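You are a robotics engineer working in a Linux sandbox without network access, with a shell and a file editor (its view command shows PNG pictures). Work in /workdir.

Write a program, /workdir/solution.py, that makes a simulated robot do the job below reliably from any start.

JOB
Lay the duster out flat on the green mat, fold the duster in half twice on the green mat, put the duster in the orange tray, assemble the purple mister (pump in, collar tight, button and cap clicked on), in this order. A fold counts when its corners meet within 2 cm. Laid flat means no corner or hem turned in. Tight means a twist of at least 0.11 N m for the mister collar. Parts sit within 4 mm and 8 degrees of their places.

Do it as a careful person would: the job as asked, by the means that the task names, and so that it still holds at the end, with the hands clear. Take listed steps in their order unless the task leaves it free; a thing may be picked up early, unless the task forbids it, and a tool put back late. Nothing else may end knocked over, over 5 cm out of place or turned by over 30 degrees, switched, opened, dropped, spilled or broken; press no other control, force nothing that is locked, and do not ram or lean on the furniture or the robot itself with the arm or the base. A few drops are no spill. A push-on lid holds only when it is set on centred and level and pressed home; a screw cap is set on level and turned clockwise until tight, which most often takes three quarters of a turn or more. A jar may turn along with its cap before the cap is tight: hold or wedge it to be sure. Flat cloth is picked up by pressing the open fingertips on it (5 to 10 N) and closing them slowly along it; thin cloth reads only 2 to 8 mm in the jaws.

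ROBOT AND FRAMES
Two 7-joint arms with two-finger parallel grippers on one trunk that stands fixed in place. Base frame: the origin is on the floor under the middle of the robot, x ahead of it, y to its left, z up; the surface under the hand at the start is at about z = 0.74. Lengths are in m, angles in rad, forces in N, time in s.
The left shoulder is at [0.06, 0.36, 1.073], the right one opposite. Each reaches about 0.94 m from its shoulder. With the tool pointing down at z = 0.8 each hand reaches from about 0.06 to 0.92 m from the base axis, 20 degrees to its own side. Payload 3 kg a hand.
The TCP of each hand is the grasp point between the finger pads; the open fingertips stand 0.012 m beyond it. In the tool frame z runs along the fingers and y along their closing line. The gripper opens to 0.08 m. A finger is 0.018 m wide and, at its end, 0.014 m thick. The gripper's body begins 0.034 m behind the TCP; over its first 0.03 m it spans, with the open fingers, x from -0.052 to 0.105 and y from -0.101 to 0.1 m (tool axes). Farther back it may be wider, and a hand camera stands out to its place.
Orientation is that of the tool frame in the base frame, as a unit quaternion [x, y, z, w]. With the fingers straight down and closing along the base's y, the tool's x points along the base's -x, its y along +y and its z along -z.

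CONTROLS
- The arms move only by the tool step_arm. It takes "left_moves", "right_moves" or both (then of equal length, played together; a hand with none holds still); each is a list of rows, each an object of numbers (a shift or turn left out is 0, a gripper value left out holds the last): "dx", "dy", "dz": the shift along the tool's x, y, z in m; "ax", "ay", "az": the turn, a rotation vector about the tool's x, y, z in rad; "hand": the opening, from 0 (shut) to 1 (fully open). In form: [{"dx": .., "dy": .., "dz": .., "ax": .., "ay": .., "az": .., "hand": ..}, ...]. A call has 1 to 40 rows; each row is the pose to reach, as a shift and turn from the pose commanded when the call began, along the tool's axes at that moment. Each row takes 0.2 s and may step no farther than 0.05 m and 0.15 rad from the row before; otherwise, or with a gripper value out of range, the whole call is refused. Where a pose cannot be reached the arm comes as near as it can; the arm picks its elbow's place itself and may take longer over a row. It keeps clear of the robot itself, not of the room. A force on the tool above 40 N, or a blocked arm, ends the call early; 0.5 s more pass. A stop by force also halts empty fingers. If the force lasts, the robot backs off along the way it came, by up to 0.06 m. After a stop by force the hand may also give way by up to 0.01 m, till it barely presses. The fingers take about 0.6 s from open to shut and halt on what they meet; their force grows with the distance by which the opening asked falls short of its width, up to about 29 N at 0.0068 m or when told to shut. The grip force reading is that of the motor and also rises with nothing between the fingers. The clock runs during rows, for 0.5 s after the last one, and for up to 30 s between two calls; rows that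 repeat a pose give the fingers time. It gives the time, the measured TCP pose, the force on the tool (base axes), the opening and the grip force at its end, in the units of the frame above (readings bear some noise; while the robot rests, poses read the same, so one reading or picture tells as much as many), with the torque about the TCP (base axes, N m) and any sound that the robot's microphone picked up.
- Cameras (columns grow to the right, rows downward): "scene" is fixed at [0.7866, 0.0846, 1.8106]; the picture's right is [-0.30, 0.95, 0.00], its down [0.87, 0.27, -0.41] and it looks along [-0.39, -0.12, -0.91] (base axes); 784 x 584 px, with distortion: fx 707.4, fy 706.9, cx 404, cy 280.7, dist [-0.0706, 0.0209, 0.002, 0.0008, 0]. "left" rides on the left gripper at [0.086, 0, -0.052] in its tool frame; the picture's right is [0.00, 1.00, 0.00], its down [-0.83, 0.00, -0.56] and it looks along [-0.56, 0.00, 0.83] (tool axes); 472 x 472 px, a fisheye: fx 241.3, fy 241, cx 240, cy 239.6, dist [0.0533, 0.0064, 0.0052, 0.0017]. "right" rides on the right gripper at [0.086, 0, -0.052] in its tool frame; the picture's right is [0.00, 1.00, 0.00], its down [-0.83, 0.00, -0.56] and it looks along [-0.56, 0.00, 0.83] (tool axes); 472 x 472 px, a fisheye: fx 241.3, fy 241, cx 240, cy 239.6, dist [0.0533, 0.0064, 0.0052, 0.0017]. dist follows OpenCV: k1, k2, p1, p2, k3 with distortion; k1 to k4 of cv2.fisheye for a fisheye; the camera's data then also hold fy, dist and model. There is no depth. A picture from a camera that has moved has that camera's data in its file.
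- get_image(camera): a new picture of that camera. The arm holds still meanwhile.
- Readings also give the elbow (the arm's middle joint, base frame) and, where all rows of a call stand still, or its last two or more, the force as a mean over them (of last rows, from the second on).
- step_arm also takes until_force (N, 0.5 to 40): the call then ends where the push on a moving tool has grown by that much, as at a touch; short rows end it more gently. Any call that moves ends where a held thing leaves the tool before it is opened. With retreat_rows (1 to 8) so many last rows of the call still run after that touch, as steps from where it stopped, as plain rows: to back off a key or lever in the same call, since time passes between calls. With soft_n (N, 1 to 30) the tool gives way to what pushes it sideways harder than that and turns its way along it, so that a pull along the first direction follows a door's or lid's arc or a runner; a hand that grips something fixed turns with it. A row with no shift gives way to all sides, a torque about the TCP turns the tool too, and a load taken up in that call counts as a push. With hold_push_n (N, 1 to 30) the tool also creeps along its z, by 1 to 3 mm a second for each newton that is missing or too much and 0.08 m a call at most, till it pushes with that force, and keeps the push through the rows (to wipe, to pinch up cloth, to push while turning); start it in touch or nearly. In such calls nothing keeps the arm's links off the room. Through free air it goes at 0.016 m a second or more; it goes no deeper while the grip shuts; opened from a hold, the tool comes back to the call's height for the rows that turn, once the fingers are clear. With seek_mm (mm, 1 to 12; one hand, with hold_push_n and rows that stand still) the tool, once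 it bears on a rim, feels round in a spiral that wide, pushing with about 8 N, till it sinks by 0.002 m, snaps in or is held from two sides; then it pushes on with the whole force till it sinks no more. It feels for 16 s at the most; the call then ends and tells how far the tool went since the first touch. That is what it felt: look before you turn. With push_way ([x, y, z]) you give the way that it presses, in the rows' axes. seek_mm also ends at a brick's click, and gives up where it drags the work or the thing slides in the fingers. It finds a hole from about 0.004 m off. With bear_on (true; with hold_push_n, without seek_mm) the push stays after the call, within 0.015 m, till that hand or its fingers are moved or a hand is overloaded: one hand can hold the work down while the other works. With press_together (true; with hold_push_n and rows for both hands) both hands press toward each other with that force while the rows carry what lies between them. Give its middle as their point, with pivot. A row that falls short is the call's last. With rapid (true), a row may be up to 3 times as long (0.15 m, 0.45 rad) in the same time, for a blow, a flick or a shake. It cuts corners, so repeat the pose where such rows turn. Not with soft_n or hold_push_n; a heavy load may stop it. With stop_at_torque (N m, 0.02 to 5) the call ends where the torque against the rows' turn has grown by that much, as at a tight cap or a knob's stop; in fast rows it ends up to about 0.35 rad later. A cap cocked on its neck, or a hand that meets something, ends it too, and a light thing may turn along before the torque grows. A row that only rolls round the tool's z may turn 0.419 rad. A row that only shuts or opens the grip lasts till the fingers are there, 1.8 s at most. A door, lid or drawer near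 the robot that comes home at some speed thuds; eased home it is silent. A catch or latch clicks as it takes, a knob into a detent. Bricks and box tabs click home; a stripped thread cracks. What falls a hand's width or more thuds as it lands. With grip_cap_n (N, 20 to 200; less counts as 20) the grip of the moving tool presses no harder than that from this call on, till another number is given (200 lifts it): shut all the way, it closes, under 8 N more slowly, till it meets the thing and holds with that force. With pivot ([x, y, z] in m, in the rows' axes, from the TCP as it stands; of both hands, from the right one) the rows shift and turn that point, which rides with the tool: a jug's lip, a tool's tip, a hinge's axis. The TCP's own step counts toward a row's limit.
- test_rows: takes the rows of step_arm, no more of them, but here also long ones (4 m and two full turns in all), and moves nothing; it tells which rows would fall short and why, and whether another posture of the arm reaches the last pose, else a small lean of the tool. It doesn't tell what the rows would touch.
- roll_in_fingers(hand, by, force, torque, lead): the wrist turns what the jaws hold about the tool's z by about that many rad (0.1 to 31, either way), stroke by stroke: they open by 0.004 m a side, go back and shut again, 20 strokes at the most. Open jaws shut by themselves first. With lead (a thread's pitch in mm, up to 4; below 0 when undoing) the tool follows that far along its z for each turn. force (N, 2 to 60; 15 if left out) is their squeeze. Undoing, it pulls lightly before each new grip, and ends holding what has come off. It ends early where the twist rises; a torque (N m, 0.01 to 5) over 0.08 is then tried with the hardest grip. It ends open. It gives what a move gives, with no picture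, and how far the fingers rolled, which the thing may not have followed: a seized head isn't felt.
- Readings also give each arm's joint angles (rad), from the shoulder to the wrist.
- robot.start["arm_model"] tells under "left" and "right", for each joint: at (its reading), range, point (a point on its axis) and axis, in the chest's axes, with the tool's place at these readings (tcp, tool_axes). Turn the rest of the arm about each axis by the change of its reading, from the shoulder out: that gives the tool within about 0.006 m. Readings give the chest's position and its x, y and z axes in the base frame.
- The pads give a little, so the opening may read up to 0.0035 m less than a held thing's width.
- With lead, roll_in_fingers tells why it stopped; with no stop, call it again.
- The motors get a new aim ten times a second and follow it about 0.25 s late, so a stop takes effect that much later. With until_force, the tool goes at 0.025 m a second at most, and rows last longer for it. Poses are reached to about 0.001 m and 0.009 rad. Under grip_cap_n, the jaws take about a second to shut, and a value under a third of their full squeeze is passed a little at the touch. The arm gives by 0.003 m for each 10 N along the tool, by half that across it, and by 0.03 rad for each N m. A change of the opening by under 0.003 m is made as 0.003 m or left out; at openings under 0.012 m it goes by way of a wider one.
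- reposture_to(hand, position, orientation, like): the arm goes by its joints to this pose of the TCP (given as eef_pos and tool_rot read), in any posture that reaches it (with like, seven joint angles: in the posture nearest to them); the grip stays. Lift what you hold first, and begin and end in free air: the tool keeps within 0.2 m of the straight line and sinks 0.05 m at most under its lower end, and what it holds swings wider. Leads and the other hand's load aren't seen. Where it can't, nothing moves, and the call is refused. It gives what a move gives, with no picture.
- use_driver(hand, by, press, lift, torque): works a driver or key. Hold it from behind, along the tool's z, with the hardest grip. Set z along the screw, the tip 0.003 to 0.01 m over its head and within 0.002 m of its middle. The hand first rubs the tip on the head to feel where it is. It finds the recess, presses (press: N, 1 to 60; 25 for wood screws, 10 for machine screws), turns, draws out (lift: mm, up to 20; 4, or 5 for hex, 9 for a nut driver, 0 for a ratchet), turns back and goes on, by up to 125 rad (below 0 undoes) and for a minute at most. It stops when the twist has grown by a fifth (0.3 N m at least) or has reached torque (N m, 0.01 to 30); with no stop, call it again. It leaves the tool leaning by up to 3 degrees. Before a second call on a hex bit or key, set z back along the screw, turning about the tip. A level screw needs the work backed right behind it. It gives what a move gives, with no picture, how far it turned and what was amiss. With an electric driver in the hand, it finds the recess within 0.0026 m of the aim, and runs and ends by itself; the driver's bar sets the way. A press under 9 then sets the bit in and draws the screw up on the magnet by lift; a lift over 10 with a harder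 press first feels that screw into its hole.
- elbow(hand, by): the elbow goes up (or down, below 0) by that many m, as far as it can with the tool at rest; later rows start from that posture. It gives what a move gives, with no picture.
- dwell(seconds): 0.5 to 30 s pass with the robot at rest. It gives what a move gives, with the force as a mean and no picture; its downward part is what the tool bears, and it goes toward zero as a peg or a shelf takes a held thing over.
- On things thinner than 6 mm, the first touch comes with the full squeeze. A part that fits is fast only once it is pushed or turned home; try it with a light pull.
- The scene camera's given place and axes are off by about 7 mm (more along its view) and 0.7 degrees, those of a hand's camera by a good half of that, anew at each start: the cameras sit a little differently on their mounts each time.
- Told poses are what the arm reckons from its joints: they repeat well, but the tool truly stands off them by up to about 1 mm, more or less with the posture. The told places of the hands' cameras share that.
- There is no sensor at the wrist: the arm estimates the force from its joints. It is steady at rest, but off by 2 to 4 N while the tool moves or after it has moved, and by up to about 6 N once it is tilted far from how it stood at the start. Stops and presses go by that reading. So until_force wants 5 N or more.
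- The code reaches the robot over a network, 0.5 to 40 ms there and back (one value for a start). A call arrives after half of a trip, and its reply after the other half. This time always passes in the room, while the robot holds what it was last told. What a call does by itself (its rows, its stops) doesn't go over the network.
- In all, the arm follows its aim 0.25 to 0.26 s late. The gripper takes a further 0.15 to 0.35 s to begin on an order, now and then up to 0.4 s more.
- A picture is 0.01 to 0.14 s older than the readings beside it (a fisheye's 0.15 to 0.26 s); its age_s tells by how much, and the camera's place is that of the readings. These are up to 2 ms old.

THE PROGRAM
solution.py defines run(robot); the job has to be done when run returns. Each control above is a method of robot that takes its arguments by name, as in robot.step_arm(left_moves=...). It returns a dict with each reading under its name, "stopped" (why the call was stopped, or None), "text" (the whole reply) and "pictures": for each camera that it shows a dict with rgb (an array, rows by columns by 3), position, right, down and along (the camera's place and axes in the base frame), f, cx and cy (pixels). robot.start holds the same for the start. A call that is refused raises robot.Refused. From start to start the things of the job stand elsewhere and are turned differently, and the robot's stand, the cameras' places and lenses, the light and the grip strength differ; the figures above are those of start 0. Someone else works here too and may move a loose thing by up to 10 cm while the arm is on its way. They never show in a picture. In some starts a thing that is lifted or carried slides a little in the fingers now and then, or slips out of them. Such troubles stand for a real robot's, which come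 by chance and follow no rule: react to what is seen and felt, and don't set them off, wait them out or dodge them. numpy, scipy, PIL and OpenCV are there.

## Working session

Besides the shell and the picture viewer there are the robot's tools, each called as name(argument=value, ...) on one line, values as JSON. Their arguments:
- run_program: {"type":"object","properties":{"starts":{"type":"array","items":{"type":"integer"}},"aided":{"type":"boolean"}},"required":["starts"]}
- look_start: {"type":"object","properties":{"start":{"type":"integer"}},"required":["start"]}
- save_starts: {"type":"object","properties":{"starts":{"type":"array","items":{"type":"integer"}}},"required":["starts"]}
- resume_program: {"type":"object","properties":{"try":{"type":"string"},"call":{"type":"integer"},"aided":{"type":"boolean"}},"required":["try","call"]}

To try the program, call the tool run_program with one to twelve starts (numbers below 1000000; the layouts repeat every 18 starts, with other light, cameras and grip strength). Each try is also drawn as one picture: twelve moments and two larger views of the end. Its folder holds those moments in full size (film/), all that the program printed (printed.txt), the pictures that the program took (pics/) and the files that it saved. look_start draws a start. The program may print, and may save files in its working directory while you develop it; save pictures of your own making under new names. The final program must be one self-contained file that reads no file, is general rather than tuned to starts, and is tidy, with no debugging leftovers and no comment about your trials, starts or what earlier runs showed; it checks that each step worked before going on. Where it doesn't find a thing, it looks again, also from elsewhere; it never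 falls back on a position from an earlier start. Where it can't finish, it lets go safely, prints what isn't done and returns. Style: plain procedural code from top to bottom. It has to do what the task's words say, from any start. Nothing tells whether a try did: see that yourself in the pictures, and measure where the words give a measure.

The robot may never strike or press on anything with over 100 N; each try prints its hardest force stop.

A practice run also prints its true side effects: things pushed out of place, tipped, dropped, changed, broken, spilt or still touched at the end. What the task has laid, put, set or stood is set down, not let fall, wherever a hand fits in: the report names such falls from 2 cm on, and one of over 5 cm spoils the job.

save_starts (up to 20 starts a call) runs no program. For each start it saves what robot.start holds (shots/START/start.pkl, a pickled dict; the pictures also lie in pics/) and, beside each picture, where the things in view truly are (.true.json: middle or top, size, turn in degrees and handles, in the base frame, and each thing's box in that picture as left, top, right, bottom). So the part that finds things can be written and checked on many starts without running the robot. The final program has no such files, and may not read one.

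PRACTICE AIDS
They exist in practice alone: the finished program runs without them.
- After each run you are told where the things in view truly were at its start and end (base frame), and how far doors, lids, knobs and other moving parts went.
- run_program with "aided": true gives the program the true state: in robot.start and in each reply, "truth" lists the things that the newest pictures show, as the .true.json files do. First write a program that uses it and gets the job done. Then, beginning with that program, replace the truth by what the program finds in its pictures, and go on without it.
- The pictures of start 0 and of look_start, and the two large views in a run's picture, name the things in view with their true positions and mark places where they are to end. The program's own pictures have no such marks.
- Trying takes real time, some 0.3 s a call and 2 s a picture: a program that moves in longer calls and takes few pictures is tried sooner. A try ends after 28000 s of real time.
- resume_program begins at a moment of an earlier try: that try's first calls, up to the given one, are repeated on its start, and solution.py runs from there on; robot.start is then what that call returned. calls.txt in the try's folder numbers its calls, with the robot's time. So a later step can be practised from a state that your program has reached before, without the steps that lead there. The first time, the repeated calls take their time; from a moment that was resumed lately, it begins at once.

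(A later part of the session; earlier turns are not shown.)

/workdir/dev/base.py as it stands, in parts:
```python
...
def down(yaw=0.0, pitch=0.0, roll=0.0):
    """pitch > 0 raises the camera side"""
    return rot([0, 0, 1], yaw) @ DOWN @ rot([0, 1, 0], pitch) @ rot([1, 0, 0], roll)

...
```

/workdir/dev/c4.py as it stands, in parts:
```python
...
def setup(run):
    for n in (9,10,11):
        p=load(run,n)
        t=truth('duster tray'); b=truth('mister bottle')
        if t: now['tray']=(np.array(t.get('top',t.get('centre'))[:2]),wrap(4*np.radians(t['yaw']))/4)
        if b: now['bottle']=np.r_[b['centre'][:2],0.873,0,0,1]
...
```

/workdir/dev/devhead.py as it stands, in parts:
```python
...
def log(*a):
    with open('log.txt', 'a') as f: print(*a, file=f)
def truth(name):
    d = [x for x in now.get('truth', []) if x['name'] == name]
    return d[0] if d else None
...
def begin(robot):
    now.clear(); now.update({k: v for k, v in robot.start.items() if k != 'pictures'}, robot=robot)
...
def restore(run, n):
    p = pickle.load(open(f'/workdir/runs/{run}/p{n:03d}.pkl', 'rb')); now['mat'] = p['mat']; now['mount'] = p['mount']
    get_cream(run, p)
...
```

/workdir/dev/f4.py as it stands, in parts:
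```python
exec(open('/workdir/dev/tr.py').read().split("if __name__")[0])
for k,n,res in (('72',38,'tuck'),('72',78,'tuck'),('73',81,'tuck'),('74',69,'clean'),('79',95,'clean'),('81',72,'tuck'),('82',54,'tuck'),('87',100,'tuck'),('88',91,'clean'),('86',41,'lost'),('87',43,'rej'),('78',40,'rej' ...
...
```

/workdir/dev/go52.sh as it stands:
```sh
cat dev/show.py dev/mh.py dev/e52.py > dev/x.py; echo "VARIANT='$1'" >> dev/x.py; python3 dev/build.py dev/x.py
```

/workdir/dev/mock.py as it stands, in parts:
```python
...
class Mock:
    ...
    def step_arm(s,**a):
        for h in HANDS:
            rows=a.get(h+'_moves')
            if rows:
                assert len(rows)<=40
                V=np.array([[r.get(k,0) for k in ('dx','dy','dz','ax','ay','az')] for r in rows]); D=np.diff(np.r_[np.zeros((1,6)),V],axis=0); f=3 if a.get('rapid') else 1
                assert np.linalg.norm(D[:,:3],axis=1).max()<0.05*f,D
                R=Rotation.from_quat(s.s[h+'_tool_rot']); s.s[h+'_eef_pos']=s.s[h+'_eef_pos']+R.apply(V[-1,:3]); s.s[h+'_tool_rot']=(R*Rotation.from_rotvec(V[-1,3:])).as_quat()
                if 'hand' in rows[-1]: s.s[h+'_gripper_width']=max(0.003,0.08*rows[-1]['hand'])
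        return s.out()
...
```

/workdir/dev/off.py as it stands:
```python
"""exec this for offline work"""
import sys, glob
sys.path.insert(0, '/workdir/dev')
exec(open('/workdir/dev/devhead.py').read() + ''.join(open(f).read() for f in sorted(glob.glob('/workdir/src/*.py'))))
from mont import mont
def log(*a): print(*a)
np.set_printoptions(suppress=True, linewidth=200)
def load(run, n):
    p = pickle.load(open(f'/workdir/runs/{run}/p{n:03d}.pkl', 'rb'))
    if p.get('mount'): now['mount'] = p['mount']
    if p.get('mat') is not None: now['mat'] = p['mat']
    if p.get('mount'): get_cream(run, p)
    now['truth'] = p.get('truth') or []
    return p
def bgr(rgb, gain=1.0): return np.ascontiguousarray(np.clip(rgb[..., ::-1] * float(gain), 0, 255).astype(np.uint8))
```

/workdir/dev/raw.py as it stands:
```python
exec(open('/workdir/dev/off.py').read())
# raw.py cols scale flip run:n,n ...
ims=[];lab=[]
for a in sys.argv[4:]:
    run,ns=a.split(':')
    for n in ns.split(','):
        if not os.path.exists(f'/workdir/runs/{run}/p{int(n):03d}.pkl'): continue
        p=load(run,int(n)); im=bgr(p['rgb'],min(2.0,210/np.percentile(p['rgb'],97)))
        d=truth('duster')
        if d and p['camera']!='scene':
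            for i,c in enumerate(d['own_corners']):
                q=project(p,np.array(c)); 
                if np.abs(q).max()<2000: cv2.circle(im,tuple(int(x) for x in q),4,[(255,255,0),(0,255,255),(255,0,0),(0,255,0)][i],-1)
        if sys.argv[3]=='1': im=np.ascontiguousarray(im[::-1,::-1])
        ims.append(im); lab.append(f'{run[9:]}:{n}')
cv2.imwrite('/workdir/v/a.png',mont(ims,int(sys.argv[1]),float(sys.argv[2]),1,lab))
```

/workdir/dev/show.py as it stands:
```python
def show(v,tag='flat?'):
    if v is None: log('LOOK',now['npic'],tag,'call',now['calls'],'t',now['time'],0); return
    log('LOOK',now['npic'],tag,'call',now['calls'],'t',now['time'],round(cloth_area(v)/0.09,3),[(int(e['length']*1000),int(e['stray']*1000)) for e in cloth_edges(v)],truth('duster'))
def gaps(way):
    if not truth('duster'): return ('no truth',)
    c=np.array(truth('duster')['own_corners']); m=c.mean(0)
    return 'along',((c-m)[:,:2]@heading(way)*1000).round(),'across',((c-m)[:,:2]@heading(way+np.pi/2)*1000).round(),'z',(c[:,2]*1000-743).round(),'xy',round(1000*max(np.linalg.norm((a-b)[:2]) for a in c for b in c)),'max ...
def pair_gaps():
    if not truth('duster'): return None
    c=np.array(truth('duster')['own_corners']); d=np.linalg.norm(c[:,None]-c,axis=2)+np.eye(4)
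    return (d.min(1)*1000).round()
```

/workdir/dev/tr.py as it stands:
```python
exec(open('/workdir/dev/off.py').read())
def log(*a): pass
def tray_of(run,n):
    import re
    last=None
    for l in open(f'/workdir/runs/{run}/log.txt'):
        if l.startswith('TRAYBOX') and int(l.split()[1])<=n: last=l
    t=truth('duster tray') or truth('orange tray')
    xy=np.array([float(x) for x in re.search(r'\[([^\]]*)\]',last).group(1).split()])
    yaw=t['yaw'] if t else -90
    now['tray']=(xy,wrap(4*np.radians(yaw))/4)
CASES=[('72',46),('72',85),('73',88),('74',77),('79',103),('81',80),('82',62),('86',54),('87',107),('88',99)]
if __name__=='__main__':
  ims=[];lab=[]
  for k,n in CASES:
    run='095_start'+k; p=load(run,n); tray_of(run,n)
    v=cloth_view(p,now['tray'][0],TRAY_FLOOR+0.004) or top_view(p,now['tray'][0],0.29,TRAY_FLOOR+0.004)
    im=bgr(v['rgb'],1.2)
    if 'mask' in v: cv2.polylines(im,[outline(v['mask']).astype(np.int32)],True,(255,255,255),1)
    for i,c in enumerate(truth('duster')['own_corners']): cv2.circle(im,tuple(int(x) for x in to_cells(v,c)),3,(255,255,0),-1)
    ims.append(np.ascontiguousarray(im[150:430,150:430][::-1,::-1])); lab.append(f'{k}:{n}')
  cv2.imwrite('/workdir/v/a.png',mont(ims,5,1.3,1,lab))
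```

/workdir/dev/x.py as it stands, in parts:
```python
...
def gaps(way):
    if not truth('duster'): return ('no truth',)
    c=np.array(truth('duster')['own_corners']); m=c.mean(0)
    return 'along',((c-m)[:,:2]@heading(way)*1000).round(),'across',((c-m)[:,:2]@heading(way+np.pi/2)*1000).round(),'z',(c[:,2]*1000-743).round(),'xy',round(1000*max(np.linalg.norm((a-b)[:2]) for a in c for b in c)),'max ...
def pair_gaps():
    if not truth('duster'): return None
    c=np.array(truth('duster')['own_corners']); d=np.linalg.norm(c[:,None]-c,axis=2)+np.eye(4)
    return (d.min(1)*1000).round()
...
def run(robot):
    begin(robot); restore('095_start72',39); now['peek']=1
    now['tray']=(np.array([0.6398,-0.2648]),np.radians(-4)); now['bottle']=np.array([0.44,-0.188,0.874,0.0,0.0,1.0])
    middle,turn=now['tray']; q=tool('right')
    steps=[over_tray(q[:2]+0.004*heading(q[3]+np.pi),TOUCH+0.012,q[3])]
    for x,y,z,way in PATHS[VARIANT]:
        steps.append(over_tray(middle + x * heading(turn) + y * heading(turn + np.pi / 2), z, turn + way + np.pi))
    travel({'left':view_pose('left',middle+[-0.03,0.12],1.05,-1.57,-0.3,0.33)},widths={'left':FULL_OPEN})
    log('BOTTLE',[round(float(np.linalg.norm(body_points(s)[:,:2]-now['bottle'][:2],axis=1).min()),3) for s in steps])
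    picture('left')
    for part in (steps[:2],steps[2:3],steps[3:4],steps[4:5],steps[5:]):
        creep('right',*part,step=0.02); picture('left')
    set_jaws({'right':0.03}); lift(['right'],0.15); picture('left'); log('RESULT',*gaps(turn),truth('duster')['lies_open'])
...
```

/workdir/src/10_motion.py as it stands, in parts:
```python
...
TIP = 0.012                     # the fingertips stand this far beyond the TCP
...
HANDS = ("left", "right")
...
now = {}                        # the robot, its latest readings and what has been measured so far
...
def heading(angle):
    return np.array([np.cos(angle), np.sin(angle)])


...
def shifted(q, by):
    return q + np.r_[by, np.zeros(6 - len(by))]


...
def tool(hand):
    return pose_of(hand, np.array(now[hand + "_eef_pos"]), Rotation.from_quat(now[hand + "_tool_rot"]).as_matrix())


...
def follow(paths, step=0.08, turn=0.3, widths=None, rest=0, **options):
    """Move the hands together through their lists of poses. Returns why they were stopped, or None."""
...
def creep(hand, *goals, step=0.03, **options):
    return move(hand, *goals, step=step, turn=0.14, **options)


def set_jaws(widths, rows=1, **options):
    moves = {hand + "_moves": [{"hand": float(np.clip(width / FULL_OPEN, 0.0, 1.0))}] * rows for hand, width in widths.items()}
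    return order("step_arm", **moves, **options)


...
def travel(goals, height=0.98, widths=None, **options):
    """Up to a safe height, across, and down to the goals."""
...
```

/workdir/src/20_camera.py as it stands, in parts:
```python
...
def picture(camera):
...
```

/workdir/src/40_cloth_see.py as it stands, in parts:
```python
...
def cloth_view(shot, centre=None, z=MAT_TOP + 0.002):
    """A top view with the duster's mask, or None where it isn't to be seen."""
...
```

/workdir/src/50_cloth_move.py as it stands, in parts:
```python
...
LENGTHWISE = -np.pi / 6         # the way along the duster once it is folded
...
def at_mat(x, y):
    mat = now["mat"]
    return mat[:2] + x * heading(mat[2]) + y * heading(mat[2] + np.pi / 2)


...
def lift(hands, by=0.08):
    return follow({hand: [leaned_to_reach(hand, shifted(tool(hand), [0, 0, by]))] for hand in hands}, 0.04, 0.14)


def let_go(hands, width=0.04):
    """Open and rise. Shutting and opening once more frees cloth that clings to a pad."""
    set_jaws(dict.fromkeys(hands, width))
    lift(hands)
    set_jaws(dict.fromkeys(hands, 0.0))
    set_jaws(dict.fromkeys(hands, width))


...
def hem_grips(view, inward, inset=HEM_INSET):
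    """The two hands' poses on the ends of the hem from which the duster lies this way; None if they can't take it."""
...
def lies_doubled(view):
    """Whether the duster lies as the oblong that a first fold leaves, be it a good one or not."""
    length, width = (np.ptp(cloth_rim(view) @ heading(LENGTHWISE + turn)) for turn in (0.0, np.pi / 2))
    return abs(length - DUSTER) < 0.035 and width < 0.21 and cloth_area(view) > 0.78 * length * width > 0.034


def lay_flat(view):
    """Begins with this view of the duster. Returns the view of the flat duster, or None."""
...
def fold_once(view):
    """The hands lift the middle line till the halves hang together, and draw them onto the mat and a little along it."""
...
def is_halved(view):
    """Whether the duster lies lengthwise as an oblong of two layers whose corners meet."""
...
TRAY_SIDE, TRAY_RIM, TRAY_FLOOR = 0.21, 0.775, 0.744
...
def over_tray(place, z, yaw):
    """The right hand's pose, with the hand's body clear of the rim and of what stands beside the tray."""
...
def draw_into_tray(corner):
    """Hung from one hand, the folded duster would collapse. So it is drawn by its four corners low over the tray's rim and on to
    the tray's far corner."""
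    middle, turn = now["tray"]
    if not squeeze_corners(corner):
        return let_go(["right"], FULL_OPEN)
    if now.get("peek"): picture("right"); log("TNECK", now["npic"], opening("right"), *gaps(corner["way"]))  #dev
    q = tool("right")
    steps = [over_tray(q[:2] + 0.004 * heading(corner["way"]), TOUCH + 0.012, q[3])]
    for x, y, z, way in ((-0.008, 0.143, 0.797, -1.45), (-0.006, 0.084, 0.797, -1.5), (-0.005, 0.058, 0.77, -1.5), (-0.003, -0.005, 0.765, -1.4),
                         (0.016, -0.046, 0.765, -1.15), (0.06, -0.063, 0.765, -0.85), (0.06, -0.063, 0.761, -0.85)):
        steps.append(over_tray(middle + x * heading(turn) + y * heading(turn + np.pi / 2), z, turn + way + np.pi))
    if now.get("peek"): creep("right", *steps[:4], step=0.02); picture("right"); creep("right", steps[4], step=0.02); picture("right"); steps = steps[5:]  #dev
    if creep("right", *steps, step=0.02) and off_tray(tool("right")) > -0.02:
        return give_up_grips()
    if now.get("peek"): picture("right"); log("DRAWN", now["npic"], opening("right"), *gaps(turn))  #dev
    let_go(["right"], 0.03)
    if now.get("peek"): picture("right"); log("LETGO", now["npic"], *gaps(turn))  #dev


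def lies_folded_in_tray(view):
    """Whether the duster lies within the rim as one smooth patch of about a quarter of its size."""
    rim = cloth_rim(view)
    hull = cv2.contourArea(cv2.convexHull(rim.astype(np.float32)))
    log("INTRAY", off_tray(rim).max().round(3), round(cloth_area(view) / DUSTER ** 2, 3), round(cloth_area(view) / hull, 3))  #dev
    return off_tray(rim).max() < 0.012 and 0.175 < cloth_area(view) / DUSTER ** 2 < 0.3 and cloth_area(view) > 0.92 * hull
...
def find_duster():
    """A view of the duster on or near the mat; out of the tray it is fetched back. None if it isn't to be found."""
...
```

resume_program(try="095_start72", call=218, aided=true)

```text
start 72: the program ran to its end; ended at 310 s after 16 calls; force stops 0; side effects: none; picture: runs/098_start72/film.png
truly, at the start (base frame, m): duster middle [0.553, 0.103, 0.759], its own corners [[0.503, 0.028, 0.744], [0.453, 0.104, 0.749], [0.626, 0.138, 0.744], [0.663, 0.053, 0.745]], 32% lying open; green mat top [0.525, 0.068, 0.743], turned 90.0 degrees; duster tray top [0.64, -0.265, 0.744], turned -94.0 degrees; mister pump middle [0.459, -0.335, 0.817], turned -90.0 degrees; mister collar middle [0.368, -0.254, 0.76], turned -96.0 degrees; spray button middle [0.353, -0.185, 0.756], turned -23.0 degrees; mister cap middle [0.404, -0.337, 0.762], turned -43.0 degrees; coriander pot middle [0.535, -0.425, 0.767], turned 90.0 degrees; salt pot middle [0.455, -0.425, 0.767], turned 90.0 degrees; cumin pot middle [0.615, -0.425, 0.767], turned 90.0 degrees; chilli pot middle [0.535, -0.507, 0.767], turned 90.0 degrees; spice spoon middle [0.686, -0.43, 0.779], turned -90.0 degrees; pepper pot middle [0.455, -0.507, 0.767], turned 90.0 degrees; turmeric pot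 middle [0.375, -0.425, 0.767], turned 90.0 degrees; spice spoon middle [0.686, -0.5, 0.779], turned -90.0 degrees; mister bottle middle [0.44, -0.188, 0.81], turned -90.0 degrees
truly, at the end (base frame, m): duster middle [0.651, -0.266, 0.755], its own corners [[0.693, -0.347, 0.753], [0.694, -0.355, 0.756], [0.7, -0.35, 0.759], [0.704, -0.343, 0.768]], 23% lying open; green mat top [0.525, 0.068, 0.743], turned 90.0 degrees; duster tray top [0.64, -0.265, 0.744], turned -94.0 degrees; mister pump middle [0.459, -0.335, 0.817], turned -90.0 degrees; mister collar middle [0.368, -0.254, 0.76], turned -96.0 degrees; spray button middle [0.353, -0.185, 0.756], turned -23.0 degrees; mister cap middle [0.404, -0.337, 0.762], turned -43.0 degrees; spice spoon middle [0.686, -0.43, 0.779], turned -90.0 degrees; orange tray middle [0.64, -0.265, 0.757], turned -94.0 degrees; cumin pot middle [0.615, -0.425, 0.767], turned 90.0 degrees; spice spoon middle [0.686, -0.5, 0.779], turned -90.0 degrees; spoon rest middle [0.685, -0.465, 0.753], turned -90.0 degrees; coriander pot middle [0.535, -0.425, 0.767], turned 90.0 degrees; chilli pot middle [0.535, -0.507, 0.767], turned 90.0 degrees; salt pot middle [0.455, -0.425, 0.767], turned 90.0 degrees; mister bottle middle [0.44, -0.188, 0.81], turned -90.0 degrees
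truly, parts that move: brown carton back bottom flap turns from 90 (shut) to 0 (open) degrees: 0 at the start, 0 to 0 on the way, 0 at the end; brown carton right bottom flap turns from 90 (shut) to 0 (open) degrees: -0 at the start, -0 to -0 on the way, -0 at the end; brown carton back wall turns from 90 (shut) to 0 (open) degrees: 178 at the start, 178 to 178 on the way, 178 at the end; brown carton right wall turns from 90 (shut) to 0 (open) degrees: 2 at the start, 2 to 2 on the way, 2 at the end
```

```bash
cd /workdir; grep "^BOTTLE\|^RESULT" runs/098_start72/log.txt; python3 dev/raw.py 4 0.95 1 098_start72:1,2,3,4,5,6,7
```

```text
BOTTLE [0.119, 0.096, 0.085, 0.085, 0.104, 0.171, 0.235, 0.235]
RESULT along [-5. -3.  2.  6.] across [ 1. -6. -1.  6.] z [10. 13. 16. 25.] xy 16 max 20 0.23
```

View /workdir/v/a.png

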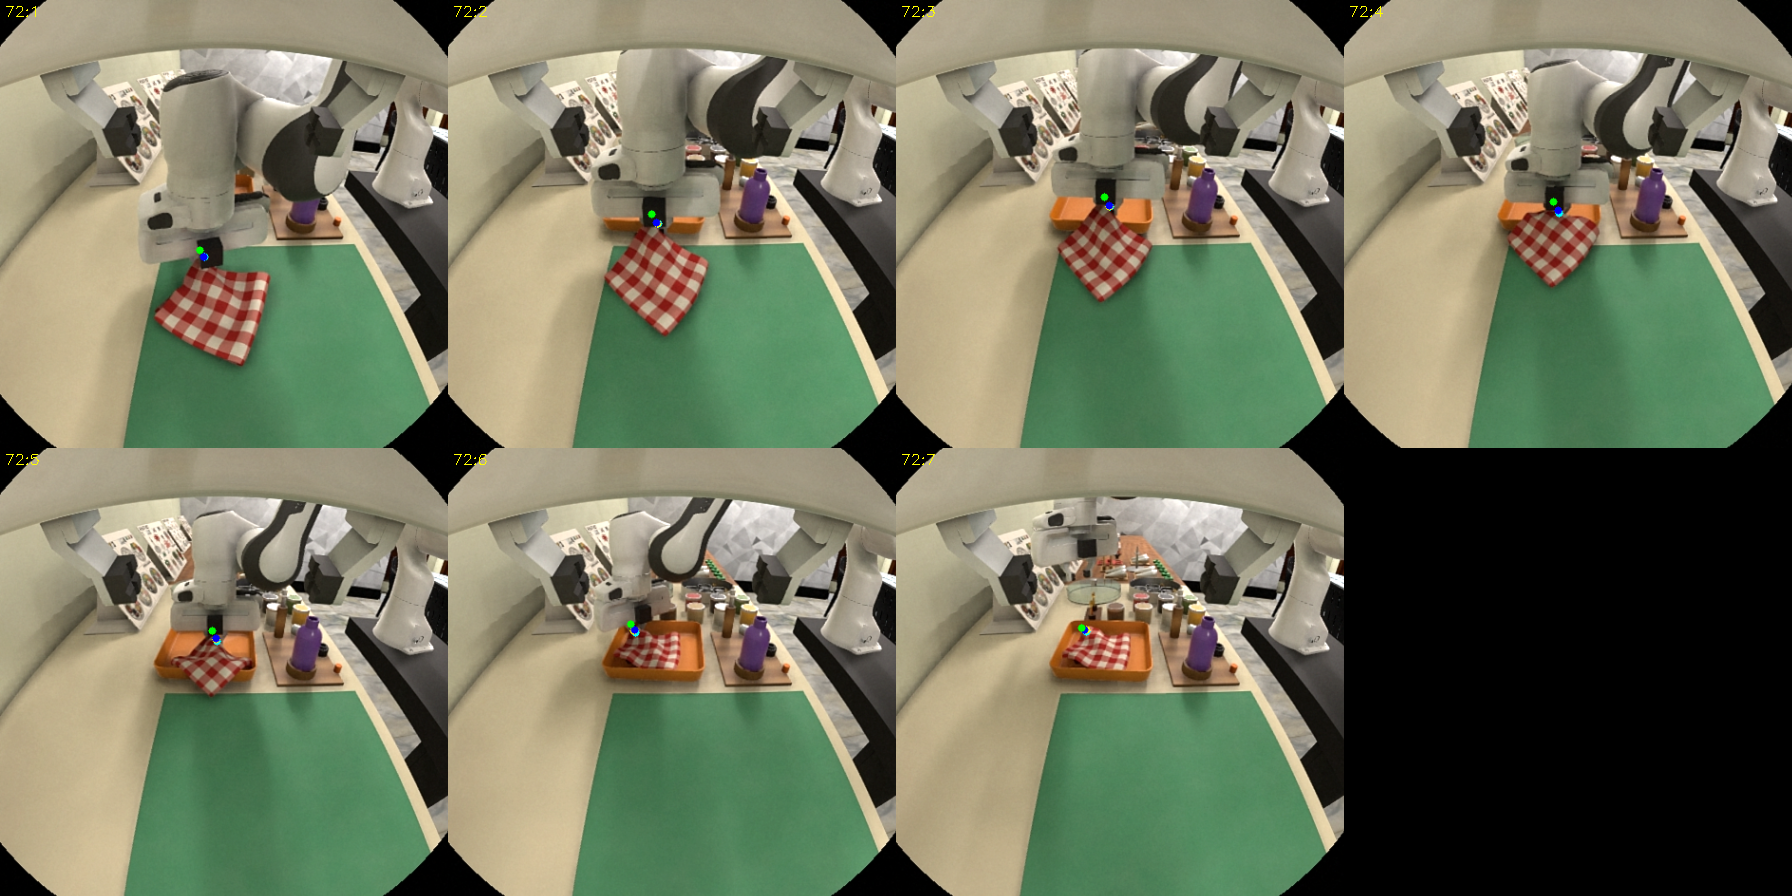

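```bash
cd /workdir && python3 - <<'EOF'
p='src/50_cloth_move.py'; s=open(p).read()
a=s[s.index('    for x, y, z, way in ((-0.008, 0.143'):s.index('        steps.append(over_tray(middle + x')]
s=s.replace(a,'''    for x, y, z, way in ((-0.018, 0.143, 0.794, -1.5), (-0.018, 0.087, 0.793, -1.55), (-0.018, 0.067, 0.766, -1.55), (-0.014, -0.02, 0.764, -1.5),
                         (0.012, -0.055, 0.764, -1.15), (0.06, -0.063, 0.765, -0.85), (0.06, -0.063, 0.761, -0.85)):
''')
open(p,'w').write(s)
s=open('dev/e52.py').read()
s=s[:s.index("    travel({'left'")]+'''    creep('right',*steps,step=0.02)
    set_jaws({'right':0.03}); lift(['right'],0.05); set_jaws({'right':0.0}); picture('right'); log('RESULT free',*gaps(turn),truth('duster')['lies_open'])
    q=shifted(steps[-1],np.r_[0.004*heading(turn-0.85),0])
    for up in (0.014,0.010,0.006,0.003):
        follow({'right':[np.r_[q[:2],TRAY_FLOOR+TIP+up+0.012,q[3:]],np.r_[q[:2],TRAY_FLOOR+TIP+up,q[3:]]]},0.01,0.14,rest=2); f=now['right_force']; z=tool('right')[2]
        lift(['right'],0.04); picture('right'); log('RESULT',up,z,f,*gaps(turn),truth('duster')['lies_open'])
'''
open('dev/e53.py','w').write(s)
EOF
cat dev/show.py dev/mh.py dev/e53.py > dev/x.py; echo "VARIANT='C'" >> dev/x.py; python3 dev/build.py dev/x.py; sed -n '/^def restore/,/^def /p' dev/show.py; sed -n '/^def follow/,/^def /p' src/10_motion.py; grep -n "^RESULT flat\|^TRAYBOX\|BOTTLE" runs/095_start78/log.txt | cut -c1-200
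```

```text
built 2174 lines
def follow(paths, step=0.08, turn=0.3, widths=None, rest=0, **options):
    """Move the hands together through their lists of poses. Returns why they were stopped, or None."""
    widths = widths or {}
    last = {hand: tool(hand) for hand in paths}
    track = []
    for goals in zip(*paths.values()):
        goals = dict(zip(paths, goals))
        count = max(max(np.linalg.norm((goals[h] - last[h])[:3]) / step, np.linalg.norm((goals[h] - last[h])[3:]) / turn)
                    for h in paths)
        count = max(1, int(np.ceil(count - 0.02)))
        track += [{h: last[h] + (goals[h] - last[h]) * (i + 1) / count for h in paths} for i in range(count)]
        last = goals
    track += [last] * rest
    if step > 0.048 or turn > 0.145:
        options["rapid"] = True
    while track:
        start = {hand: tool(hand) for hand in paths}
        count = 1
        while count < min(40, len(track)) and all(np.linalg.norm((track[count][h] - start[h])[3:]) < 3.0 for h in paths):
            count += 1
        rows = {h + "_moves": [row_to(start[h], goals[h], widths.get(h)) for goals in track[:count]] for h in paths}
        aim, track = track[count - 1], track[count:]
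        if order("step_arm", **rows, **options)["stopped"]:
            return now["stopped"]
        if any(np.linalg.norm(gap[:3]) > 0.02 or np.linalg.norm(gap[3:]) > 0.1 for gap in (tool(h) - aim[h] for h in paths)):
            return "out of reach"
    return None


def move(hand, *goals, width=None, **options):
39:TRAYBOX 9 [ 0.62245725 -0.26161164] [0.20891084 0.20634888 0.20891084 0.20634888] {'name': 'duster tray', 'top': [0.622, -0.262, 0.744], 'size': [0.196, 0.196], 'yaw': -93.0}
186:RESULT flat 26 call 158 t 222.8 0.98
```

resume_program(try="095_start72", call=218, aided=true)

```text
start 72: the program ran to its end; ended at 316 s after 17 calls; force stops 0; side effects: none; picture: runs/099_start72/film.png
truly, at the start (base frame, m): duster middle [0.553, 0.103, 0.759], its own corners [[0.503, 0.028, 0.744], [0.453, 0.104, 0.749], [0.626, 0.138, 0.744], [0.663, 0.053, 0.745]], 32% lying open; green mat top [0.525, 0.068, 0.743], turned 90.0 degrees; duster tray top [0.64, -0.265, 0.744], turned -94.0 degrees; mister pump middle [0.459, -0.335, 0.817], turned -90.0 degrees; mister collar middle [0.368, -0.254, 0.76], turned -96.0 degrees; spray button middle [0.353, -0.185, 0.756], turned -23.0 degrees; mister cap middle [0.404, -0.337, 0.762], turned -43.0 degrees; coriander pot middle [0.535, -0.425, 0.767], turned 90.0 degrees; salt pot middle [0.455, -0.425, 0.767], turned 90.0 degrees; cumin pot middle [0.615, -0.425, 0.767], turned 90.0 degrees; chilli pot middle [0.535, -0.507, 0.767], turned 90.0 degrees; spice spoon middle [0.686, -0.43, 0.779], turned -90.0 degrees; pepper pot middle [0.455, -0.507, 0.767], turned 90.0 degrees; turmeric pot middle [0.375, -0.425, 0.767], turned 90.0 degrees; spice spoon middle [0.686, -0.5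, 0.779], turned -90.0 degrees; mister bottle middle [0.44, -0.188, 0.81], turned -90.0 degrees
truly, at the end (base frame, m): duster middle [0.655, -0.264, 0.753], its own corners [[0.692, -0.345, 0.745], [0.697, -0.354, 0.745], [0.703, -0.35, 0.745], [0.706, -0.348, 0.754]], 24% lying open; green mat top [0.525, 0.068, 0.743], turned 90.0 degrees; duster tray top [0.64, -0.265, 0.744], turned -94.0 degrees; mister pump middle [0.459, -0.335, 0.817], turned -90.0 degrees; mister collar middle [0.368, -0.254, 0.76], turned -96.0 degrees; spray button middle [0.353, -0.185, 0.756], turned -23.0 degrees; mister cap middle [0.404, -0.337, 0.762], turned -43.0 degrees; spice spoon middle [0.686, -0.43, 0.779], turned -90.0 degrees; orange tray middle [0.64, -0.265, 0.757], turned -94.0 degrees; cumin pot middle [0.615, -0.425, 0.767], turned 90.0 degrees; spoon rest middle [0.685, -0.465, 0.753], turned -90.0 degrees; coriander pot middle [0.535, -0.425, 0.767], turned 90.0 degrees; chilli pot middle [0.535, -0.507, 0.767], turned 90.0 degrees; salt pot middle [0.455, -0.425, 0.767], turned 90.0 degrees; mister board middle [0.425, -0.25, 0.786], turned -90.0 degrees; mister bottle middle [0.44, -0.188, 0.81], turned -90.0 degrees
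truly, parts that move: brown carton back bottom flap turns from 90 (shut) to 0 (open) degrees: 0 at the start, 0 to 0 on the way, 0 at the end; brown carton right bottom flap turns from 90 (shut) to 0 (open) degrees: -0 at the start, -0 to -0 on the way, -0 at the end; brown carton back wall turns from 90 (shut) to 0 (open) degrees: 178 at the start, 178 to 178 on the way, 178 at the end; brown carton right wall turns from 90 (shut) to 0 (open) degrees: 2 at the start, 2 to 2 on the way, 2 at the end
```

```bash
cd /workdir; grep "^BOTTLE\|^RESULT" runs/099_start72/log.txt; cat dev/e51.py
```

```text
RESULT free along [-6. -3.  2.  7.] across [ 2. -5. -2.  5.] z [ 7. 15. 18. 29.] xy 14 max 26 0.23
RESULT 0.014 0.77 [-0.4, 0.3, 0.2] along [-7. -3.  3.  7.] across [ 2. -5. -1.  4.] z [ 4.  4.  6. 18.] xy 14 max 20 0.23
RESULT 0.01 0.7666 [-0.7, -0.3, 2.2] along [-8. -2.  3.  7.] across [ 2. -4. -1.  3.] z [ 2.  3.  3. 14.] xy 15 max 19 0.24
RESULT 0.006 0.7629 [0.4, 0.0, 5.0] along [-7. -2.  3.  6.] across [ 3. -5. -0.  2.] z [ 2.  2.  2. 11.] xy 13 max 16 0.24
RESULT 0.003 0.762 [-0.5, 1.0, 7.7] along [-8. -2.  4.  6.] across [ 4. -5. -1.  2.] z [ 2.  2.  2. 11.] xy 14 max 17 0.24
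import traceback
def run(robot):
    global MISTER_TIME
    begin(robot); k=start_number(); t0=time.time(); now['until']=t0+3300; now['peek']=1
    find_mat(robot.start); make_way_for('right'); look_for_tray(); now['bottle']=look_for_bottle()
    r='error'
    try: r=put_duster_away(); log('RESULT duster',r,'call',now['calls'],'t',now['time'],round(time.time()-t0))
    except Exception: log('RESULT ERROR',traceback.format_exc())
    MISTER_TIME=(3800-(time.time()-t0))/2.4
    if r is None and MISTER_TIME>400:
        try: log('RESULT mister',assemble_mister(),'call',now['calls'],'t',now['time'],round(time.time()-t0))
        except Exception: log('RESULT ERROR',traceback.format_exc())
    clear_hands()
```

```bash
cd /workdir && python3 - <<'EOF'
p='src/50_cloth_move.py'; s=open(p).read()
def rep(a,b):
    global s
    assert s.count(a)==1,(s.count(a),a)
    s=s.replace(a,b)
rep('''    let_go(["right"], 0.03)
    if now.get("peek"): picture("right"); log("LETGO", now["npic"], *gaps(turn))  #dev
''','''    let_go(["right"], 0.03)
    if now.get("peek"): picture("right"); log("LETGO", now["npic"], *gaps(turn))  #dev
    set_jaws({"right": 0.0})
    q = shifted(steps[-1], 0.004 * heading(turn - 0.85))
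    for up in (0.013, 0.007):
        creep("right", np.r_[q[:2], TRAY_FLOOR + TIP + up + 0.025, q[3:]])
        creep("right", np.r_[q[:2], TRAY_FLOOR + TIP + up, q[3:]], step=0.01, rest=2)
    lift(["right"])
''')
rep('''    the tray's far corner."""''','''    the tray's far corner. There the fingertips pat them down."""''')
open(p,'w').write(s)
EOF
grep -n "def restore" -A14 dev/*.py | grep -v "^dev/x.py\|^dev/old" | head -24; sed -n '/^def move(/,/^def swing/p' src/10_motion.py; grep -n "def shifted" -A5 src/10_motion.py; grep -o "'name': 'mister bottle'[^}]*" runs/095_start78/log.txt | head -1; grep -n "BOTTLE\|bottle" runs/095_start78/log.txt | head -3 | cut -c1-250; sed -n '157,160p' runs/095_start78/calls.txt | cut -c1-150
```

```text
dev/devhead.py:27:def restore(run, n):
dev/devhead.py-28-    p = pickle.load(open(f'/workdir/runs/{run}/p{n:03d}.pkl', 'rb')); now['mat'] = p['mat']; now['mount'] = p['mount']
dev/devhead.py-29-    get_cream(run, p)
dev/devhead.py-30-def get_cream(run, p):
dev/devhead.py-31-    if p.get('cream'): now['cream'] = p['cream']; return
dev/devhead.py-32-    if now.get('cream_of') == run.split('_')[1]: return
dev/devhead.py-33-    import glob
dev/devhead.py-34-    for r in [run] + [os.path.basename(d) for d in sorted(glob.glob('/workdir/runs/*_' + run.split('_')[1]))[::-1]]:
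dev/devhead.py-35-        if not os.path.exists(f'/workdir/runs/{r}/p008.pkl'): continue
dev/devhead.py-36-        ps = [pickle.load(open(f'/workdir/runs/{r}/p{n:03d}.pkl', 'rb')) for n in range(1, 9)]
dev/devhead.py-37-        if ps[0].get('mount') is None and [q['camera'][0] for q in ps] == list('rrrrllll'):
dev/devhead.py-38-            measure_table_colour(ps); now['cream_of'] = run.split('_')[1]; return
def move(hand, *goals, width=None, **options):
    return follow({hand: list(goals)}, widths={hand: width}, **options)


def creep(hand, *goals, step=0.03, **options):
    return move(hand, *goals, step=step, turn=0.14, **options)


def set_jaws(widths, rows=1, **options):
    moves = {hand + "_moves": [{"hand": float(np.clip(width / FULL_OPEN, 0.0, 1.0))}] * rows for hand, width in widths.items()}
    return order("step_arm", **moves, **options)


def swing(hand, q):
54:def shifted(q, by):
55-    return q + np.r_[by, np.zeros(6 - len(by))]
56-
57-
58-def axes(q):
59-    return turned([q[4], q[5], 0.0]) @ turned([0.0, 0.0, q[3]]) @ DOWN
46:FOUND bottle [ 0.3901 -0.1884  0.8738  0.0162 -0.0104  0.9998] [0.94] [0.94]
157 222.8 s step_arm
158 222.8 s get_image
159 225.8 s reposture_to
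160 227.8 s reposture_to
```

```bash
cd /workdir && python3 - <<'EOF'
p='src/50_cloth_move.py'; s=open(p).read()
def rep(a,b):
    global s
    assert s.count(a)==1,(s.count(a),a)
    s=s.replace(a,b)
rep('''    q = shifted(steps[-1], 0.004 * heading(turn - 0.85))
    for up in (0.013, 0.007):
        creep("right", np.r_[q[:2], TRAY_FLOOR + TIP + up + 0.025, q[3:]])
        creep("right", np.r_[q[:2], TRAY_FLOOR + TIP + up, q[3:]], step=0.01, rest=2)
''','''    for up in (0.013, 0.006):
        q = over_tray(steps[-1][:2] + 0.004 * heading(turn - 0.85), TRAY_FLOOR + TIP + up, steps[-1][3])
        creep("right", shifted(q, [0, 0, 0.025]))
        creep("right", q, step=0.01, rest=2)
''')
open(p,'w').write(s)
open('dev/e54.py','w').write('''
def run(robot):
    begin(robot); restore('095_start78',26)
    now['tray']=(np.array([0.6225,-0.2616]),np.radians(-3)); now['bottle']=np.array([0.3901,-0.1884,0.8738,0.0,0.0,1.0])
    view=cloth_view(pickle.load(open('/workdir/runs/095_start78/p026.pkl','rb')))
    fold_once(view); view=find_duster()
    log("RESULT fold1", now["npic"], "call", now["calls"], 't', now['time'], view and is_halved(view), pair_gaps(), lies_doubled(view))
    now['until']=time.time()+230
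    view=lay_flat(view)
    log("RESULT flat", view is not None, now["npic"], "call", now["calls"], "t", now["time"], truth("duster") and truth("duster")["lies_open"])
''')
EOF
cat > /tmp/t2.py <<'EOF'
exec(open('/workdir/dev/off.py').read())
import re
log=lambda *a: None
exec(open('/workdir/dev/tr.py').read().split("CASES")[0].split("def log(*a): pass")[1])
for k in '72 73 74 78 79 81 82 84 86 87 88'.split():
    run='095_start'+k; txt=open(f'/workdir/runs/{run}/log.txt').read()
    for n,rest in re.findall(r'RESULT fold1 (\d+) (.*)',txt):
        p=load(run,int(n)); v=cloth_view(p); tray_of(run,int(n))
        now['bottle']=np.array([float(x) for x in re.search(r'FOUND bottle \[([^\]]*)\]',txt).group(1).split()])
        for h in HANDS: now.setdefault(h+'_eef_pos',[0.4,0,1.0])
        try: g=hem_grips(v,LENGTHWISE+np.pi/2,0.052)
        except Exception as e: g=repr(e)
        print(k,n,rest,'halved',is_halved(v),'doubled',lies_doubled(v),g if not isinstance(g,dict) else {h:(q-np.r_[now['mat'][:2],0,0,0,0]).round(2).tolist() for h,q in g.items()})
EOF
cat dev/show.py dev/mh.py dev/e54.py > dev/x.py; python3 dev/build.py dev/x.py; head -20 dev/off.py; python3 /tmp/t2.py; cat /tmp/t1.py | head -30
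```

```text
built 2171 lines
"""exec this for offline work"""
import sys, glob
sys.path.insert(0, '/workdir/dev')
exec(open('/workdir/dev/devhead.py').read() + ''.join(open(f).read() for f in sorted(glob.glob('/workdir/src/*.py'))))
from mont import mont
def log(*a): print(*a)
np.set_printoptions(suppress=True, linewidth=200)
def load(run, n):
    p = pickle.load(open(f'/workdir/runs/{run}/p{n:03d}.pkl', 'rb'))
    if p.get('mount'): now['mount'] = p['mount']
    if p.get('mat') is not None: now['mat'] = p['mat']
    if p.get('mount'): get_cream(run, p)
    now['truth'] = p.get('truth') or []
    return p
def bgr(rgb, gain=1.0): return np.ascontiguousarray(np.clip(rgb[..., ::-1] * float(gain), 0, 255).astype(np.uint8))
72 26 call 154 True [8. 8. 2. 2.] halved True doubled True {'left': [-0.11, 0.02, 0.76, -0.52, 0.05, 0.09], 'right': [0.12, -0.11, 0.76, 2.63, -0.05, -0.09]}
72 67 call 431 True [10. 35. 35. 10.] halved True doubled True {'left': [-0.1, 0.02, 0.76, -0.51, 0.05, 0.09], 'right': [0.13, -0.11, 0.76, 2.63, -0.05, -0.09]}
73 70 call 494 True [5. 5. 2. 2.] halved True doubled True {'left': [-0.11, 0.02, 0.76, -0.53, 0.05, 0.09], 'right': [0.12, -0.11, 0.76, 2.61, -0.05, -0.09]}
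74 33 call 244 False [18. 18. 27. 27.] halved False doubled True {'left': [-0.13, 0.01, 0.76, -0.48, 0.05, 0.09], 'right': [0.11, -0.11, 0.76, 2.66, -0.05, -0.09]}
74 57 call 480 True [23. 23.  8.  8.] halved False doubled True {'left': [-0.13, 0.01, 0.76, -0.49, 0.05, 0.09], 'right': [0.11, -0.11, 0.76, 2.65, -0.05, -0.09]}
78 29 call 182 True [ 5.  5. 48. 48.] halved True doubled True {'left': [-0.1, 0.02, 0.76, -0.47, 0.05, 0.09], 'right': [0.13, -0.1, 0.76, 2.67, -0.05, -0.09]}
79 84 call 604 True [5. 9. 9. 5.] halved True doubled True {'left': [-0.1, 0.02, 0.76, -0.51, 0.05, 0.09], 'right': [0.13, -0.11, 0.76, 2.63, -0.05, -0.09]}
81 60 call 485 True [ 6.  6. 13. 13.] halved True doubled True {'left': [-0.15, 0.02, 0.76, -0.53, 0.05, 0.09], 'right': [0.08, -0.11, 0.76, 2.85, 0.03, 0.11]}
82 43 call 286 True [8. 9. 9. 8.] halved True doubled True {'left': [-0.15, 0.02, 0.76, -0.47, 0.05, 0.09], 'right': [0.09, -0.11, 0.76, 2.67, 0.0, -0.0]}
84 64 call 489 False [21.  7.  7. 21.] halved False doubled True {'left': [-0.12, 0.02, 0.76, -0.5, 0.05, 0.09], 'right': [0.11, -0.11, 0.76, 2.64, -0.05, -0.09]}
86 30 call 196 True [10. 10.  3.  3.] halved True doubled True {'left': [-0.15, 0.02, 0.76, -0.45, 0.04, 0.09], 'right': [0.1, -0.1, 0.76, 2.69, -0.1, -0.2]}
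87 32 call 202 True [ 6.  6. 28. 28.] halved True doubled True {'left': [-0.12, 0.02, 0.76, -0.53, 0.05, 0.09], 'right': [0.1, -0.11, 0.76, 2.61, -0.05, -0.09]}
87 89 call 569 True [10. 10. 21. 21.] halved True doubled True {'left': [-0.13, 0.01, 0.76, -0.52, 0.05, 0.09], 'right': [0.11, -0.11, 0.76, 2.63, -0.05, -0.09]}
88 28 call 209 False [57. 57. 33. 33.] halved False doubled False None
88 80 call 667 True [12. 12.  5.  5.] halved True doubled True {'left': [-0.11, 0.02, 0.76, -0.51, 0.05, 0.09], 'right': [0.13, -0.11, 0.76, 2.63, -0.05, -0.09]}
exec(open('/workdir/dev/mock.py').read())
for run,n in (('090_start36',12),('094_start60',12)):
    v=cloth_view(load(run,n)); print(run, v and cloth_area(v)/.09, truth('duster')['lies_open'])
setup('090_start46'); now['robot'].shot=load('090_start46',51)
v=cloth_view(load('090_start46',51)); tug(corner_strokes(v,np.pi))
views=[cloth_view(load('090_start46',51))]
def find_duster(): return views[-1]
def look_for_tray(): return now['robot'].shot
DUSTER_TIME=now['time']+150
print(put_duster_away(), now['time'])
c={'at':at_mat(0.05,-0.1),'way':LENGTHWISE-np.pi/4,'gap':0.02,'short':0.01}
stroke_upper_half(c); squeeze_corners(c); let_go(['right'],FULL_OPEN); draw_into_tray(c); print(tool('right'))
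def fold_twice(v): return v,c
def lay_flat(v): return v
DUSTER_TIME=now['time']+50
print(put_duster_away(), now['time'])
```

```bash
cd /workdir && cat > /tmp/t3.py <<'EOF'
exec(open('/workdir/dev/mock.py').read())
setup('095_start78'); now['robot'].shot=load('095_start78',26)
v=cloth_view(load('095_start78',26)); fold_once(v); print(now['time'],tool('left'),tool('right'))
views=[cloth_view(load('095_start78',29))]
def find_duster(): return views[-1]
DUSTER_TIME=now['time']+20
print(lay_flat(views[-1]) is None, now['time'])
c={'at':at_mat(0.05,-0.1),'way':LENGTHWISE-np.pi/4,'gap':0.02,'short':0.01}
draw_into_tray(c); print(tool('right'))
EOF
python3 /tmp/t3.py 2>&1 | cut -c1-220 | tail -30
```

```text
('PINCH', -0.002, [('left', 0.755, 0.003, 0.0), ('right', 0.755, 0.003, 0.0)])
('TAUT', 0.2607, 0.2847, [0.0, 0.0, 0.0], [0.0, 0.0, 0.0], 0.003, 0.003)
('READY', None, 0.003, 0.003, {'name': 'duster', 'centre': [0.49, 0.08, 0.745], 'corners': [[0.338, 0.224, 0.744], [0.345, -0.065, 0.747], [0.641, -0.067, 0.744], [0.633, 0.227, 0.75]], 'top_z': 0.757
('LAID', None, 0.003, 0.003, [0.0, 0.0, 0.0], [0.0, 0.0, 0.0], {'name': 'duster', 'centre': [0.49, 0.08, 0.745], 'corners': [[0.338, 0.224, 0.744], [0.345, -0.065, 0.747], [0.641, -0.067, 0.744], [0.6
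17.0 [ 0.40429984  0.16499488  0.843      -0.52359878  0.05        0.08660254] [ 0.64916361  0.02362272  0.843       2.61799388 -0.05       -0.08660254]
('HEM', 0.298, 1.1, {'left': array([-0.101,  0.017]), 'right': array([ 0.131, -0.102])})
('PINCH', -0.002, [('left', 0.755, 0.003, 0.0), ('right', 0.755, 0.003, 0.0)])
('READY', None, 0.003, 0.003, {'name': 'duster', 'centre': [0.5, 0.046, 0.748], 'corners': [[0.334, 0.052, 0.744], [0.598, -0.083, 0.748], [0.656, 0.034, 0.755], [0.407, 0.173, 0.758]], 'top_z': 0.765
('TAUT', 0.2487, 0.275, [0.0, 0.0, 0.0], [0.0, 0.0, 0.0], 0.003, 0.003)
('LAID', None, 0.003, 0.003, [0.0, 0.0, 0.0], [0.0, 0.0, 0.0], {'name': 'duster', 'centre': [0.5, 0.046, 0.748], 'corners': [[0.334, 0.052, 0.744], [0.598, -0.083, 0.748], [0.656, 0.034, 0.755], [0.40
('PINCH', 0.002, [('left', 0.759, 0.003, 0.0)])
('HANG', array([0.42525373, 0.06849178, 1.36      ]), 'lowest', array([0.47992741, 0.07160919, 0.944     ]), 'grip', array([0.47925373, 0.07049178, 0.96589644]), {'name': 'duster', 'centre': [0.5, 0.0
('TAKEN', 0.003, 0.003, {'name': 'duster', 'centre': [0.5, 0.046, 0.748], 'corners': [[0.334, 0.052, 0.744], [0.598, -0.083, 0.748], [0.656, 0.034, 0.755], [0.407, 0.173, 0.758]], 'top_z': 0.765, 'own
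('READY', None, 0.003, 0.003, {'name': 'duster', 'centre': [0.5, 0.046, 0.748], 'corners': [[0.334, 0.052, 0.744], [0.598, -0.083, 0.748], [0.656, 0.034, 0.755], [0.407, 0.173, 0.758]], 'top_z': 0.765
('LAID', None, 0.003, 0.003, [0.0, 0.0, 0.0], [0.0, 0.0, 0.0], {'name': 'duster', 'centre': [0.5, 0.046, 0.748], 'corners': [[0.334, 0.052, 0.744], [0.598, -0.083, 0.748], [0.656, 0.034, 0.755], [0.40
('APEX', 10, [(array([ 0.17117332, -0.13872791]), 1.4969567201207603, np.float64(0.3066246126899476))], {'name': 'duster', 'centre': [0.5, 0.046, 0.748], 'corners': [[0.334, 0.052, 0.744], [0.598, -0.
('PINCH', -0.002, [('left', 0.755, 0.003, 0.0)])
('READY', None, 0.003, 0.003, {'name': 'duster', 'centre': [0.5, 0.046, 0.748], 'corners': [[0.334, 0.052, 0.744], [0.598, -0.083, 0.748], [0.656, 0.034, 0.755], [0.407, 0.173, 0.758]], 'top_z': 0.765
('TAUT', 0.2817, 0.2817, [0.0, 0.0, 0.0], [0.0, 0.0, 0.0], 0.003, 0.003)
('LAID', None, 0.003, 0.003, [0.0, 0.0, 0.0], [0.0, 0.0, 0.0], {'name': 'duster', 'centre': [0.5, 0.046, 0.748], 'corners': [[0.334, 0.052, 0.744], [0.598, -0.083, 0.748], [0.656, 0.034, 0.755], [0.40
True 82.0
('PINCH', -0.002, [('right', 0.755, 0.003, 0.0)])
('TNECK', 13, 0.003, 'along', array([ 104.,  107.,  -92., -119.]), 'across', array([ 100.,  100., -120.,  -80.]), 'z', array([1., 5., 1., 1.]), 'xy', 297, 'max', 297)
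('DRAWN', 16, 0.003, 'along', array([ 127.,  128., -142., -113.]), 'across', array([-68., -70.,  51.,  88.]), 'z', array([1., 5., 1., 1.]), 'xy', 297, 'max', 297)
('LETGO', 17, 'along', array([ 127.,  128., -142., -113.]), 'across', array([-68., -70.,  51.,  88.]), 'z', array([1., 5., 1., 1.]), 'xy', 297, 'max', 297)
[ 0.68109965 -0.33119298  0.844       2.23923278  0.         -0.        ]
```

resume_program(try="095_start78", call=158, aided=true)

```text
start 78: the program ran to its end; ended at 352 s after 76 calls; force stops 6, the hardest at 40 N; side effects: none; picture: runs/100_start78/film.png
truly, at the start (base frame, m): duster middle [0.496, 0.126, 0.764], its own corners [[0.473, 0.079, 0.744], [0.434, 0.136, 0.754], [0.575, 0.151, 0.744], [0.564, 0.084, 0.745]], 19% lying open; green mat top [0.475, 0.068, 0.743], turned 90.0 degrees; duster tray top [0.622, -0.262, 0.744], turned -93.0 degrees; mister pump middle [0.409, -0.335, 0.817], turned -90.0 degrees; mister collar middle [0.35, -0.326, 0.76], turned -174.0 degrees; spray button middle [0.4, -0.274, 0.756], turned 136.0 degrees; mister cap middle [0.334, -0.216, 0.762], turned 87.0 degrees; coriander pot middle [0.485, -0.425, 0.767], turned 90.0 degrees; cumin pot middle [0.565, -0.425, 0.767], turned 90.0 degrees; spice spoon middle [0.636, -0.43, 0.779], turned -90.0 degrees; chilli pot middle [0.485, -0.507, 0.767], turned 90.0 degrees; spice spoon middle [0.636, -0.5, 0.779], turned -90.0 degrees; salt pot middle [0.405, -0.425, 0.767], turned 90.0 degrees; pepper pot middle [0.405, -0.507, 0.767], turned 90.0 degrees; spoon rest middle [0.635, -0.465, 0.753], turned -90.0 degrees; turmeric pot middle [0.325, -0.425, 0.767], turned 90.0 degrees
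truly, at the end (base frame, m): duster middle [0.469, 0.075, 0.745], its own corners [[0.629, -0.064, 0.744], [0.335, -0.078, 0.747], [0.316, 0.213, 0.744], [0.595, 0.229, 0.75]], 96% lying open; green mat top [0.475, 0.068, 0.743], turned 90.0 degrees; duster tray top [0.622, -0.262, 0.744], turned -93.0 degrees; mister pump middle [0.409, -0.335, 0.817], turned -90.0 degrees; mister collar middle [0.35, -0.326, 0.76], turned -174.0 degrees; spray button middle [0.4, -0.274, 0.756], turned 136.0 degrees; mister cap middle [0.334, -0.216, 0.762], turned 87.0 degrees; salt pot middle [0.405, -0.425, 0.767], turned 90.0 degrees; mister bottle middle [0.39, -0.188, 0.81], turned -90.0 degrees; turmeric pot middle [0.325, -0.425, 0.767], turned 90.0 degrees; coriander pot middle [0.485, -0.425, 0.767], turned 90.0 degrees; mister board middle [0.375, -0.25, 0.786], turned -90.0 degrees; pepper pot middle [0.405, -0.507, 0.767], turned 90.0 degrees; cardamom pot middle [0.325, -0.507, 0.767], turned 90.0 degrees; chilli pot middle [0.485, -0.507, 0.767], turned 90.0 degrees; cumin pot middle [0.565, -0.425, 0.767], turned 90.0 degrees
truly, parts that move: brown carton back wall turns from 90 (shut) to 0 (open) degrees: 178 at the start, 178 to 178 on the way, 178 at the end; brown carton back bottom flap turns from 90 (shut) to 0 (open) degrees: 0 at the start, 0 to 0 on the way, 0 at the end; brown carton right wall turns from 90 (shut) to 0 (open) degrees: 2 at the start, 2 to 2 on the way, 2 at the end; brown carton right bottom flap turns from 90 (shut) to 0 (open) degrees: -0 at the start, -0 to -0 on the way, -0 at the end; brown carton back top flap turns from 90 (shut) to 0 (open) degrees: 0 at the start, 0 to 0 on the way, 0 at the end; brown carton front bottom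 flap turns from 90 (shut) to 0 (open) degrees: 0 at the start, 0 to 0 on the way, 0 at the end
```

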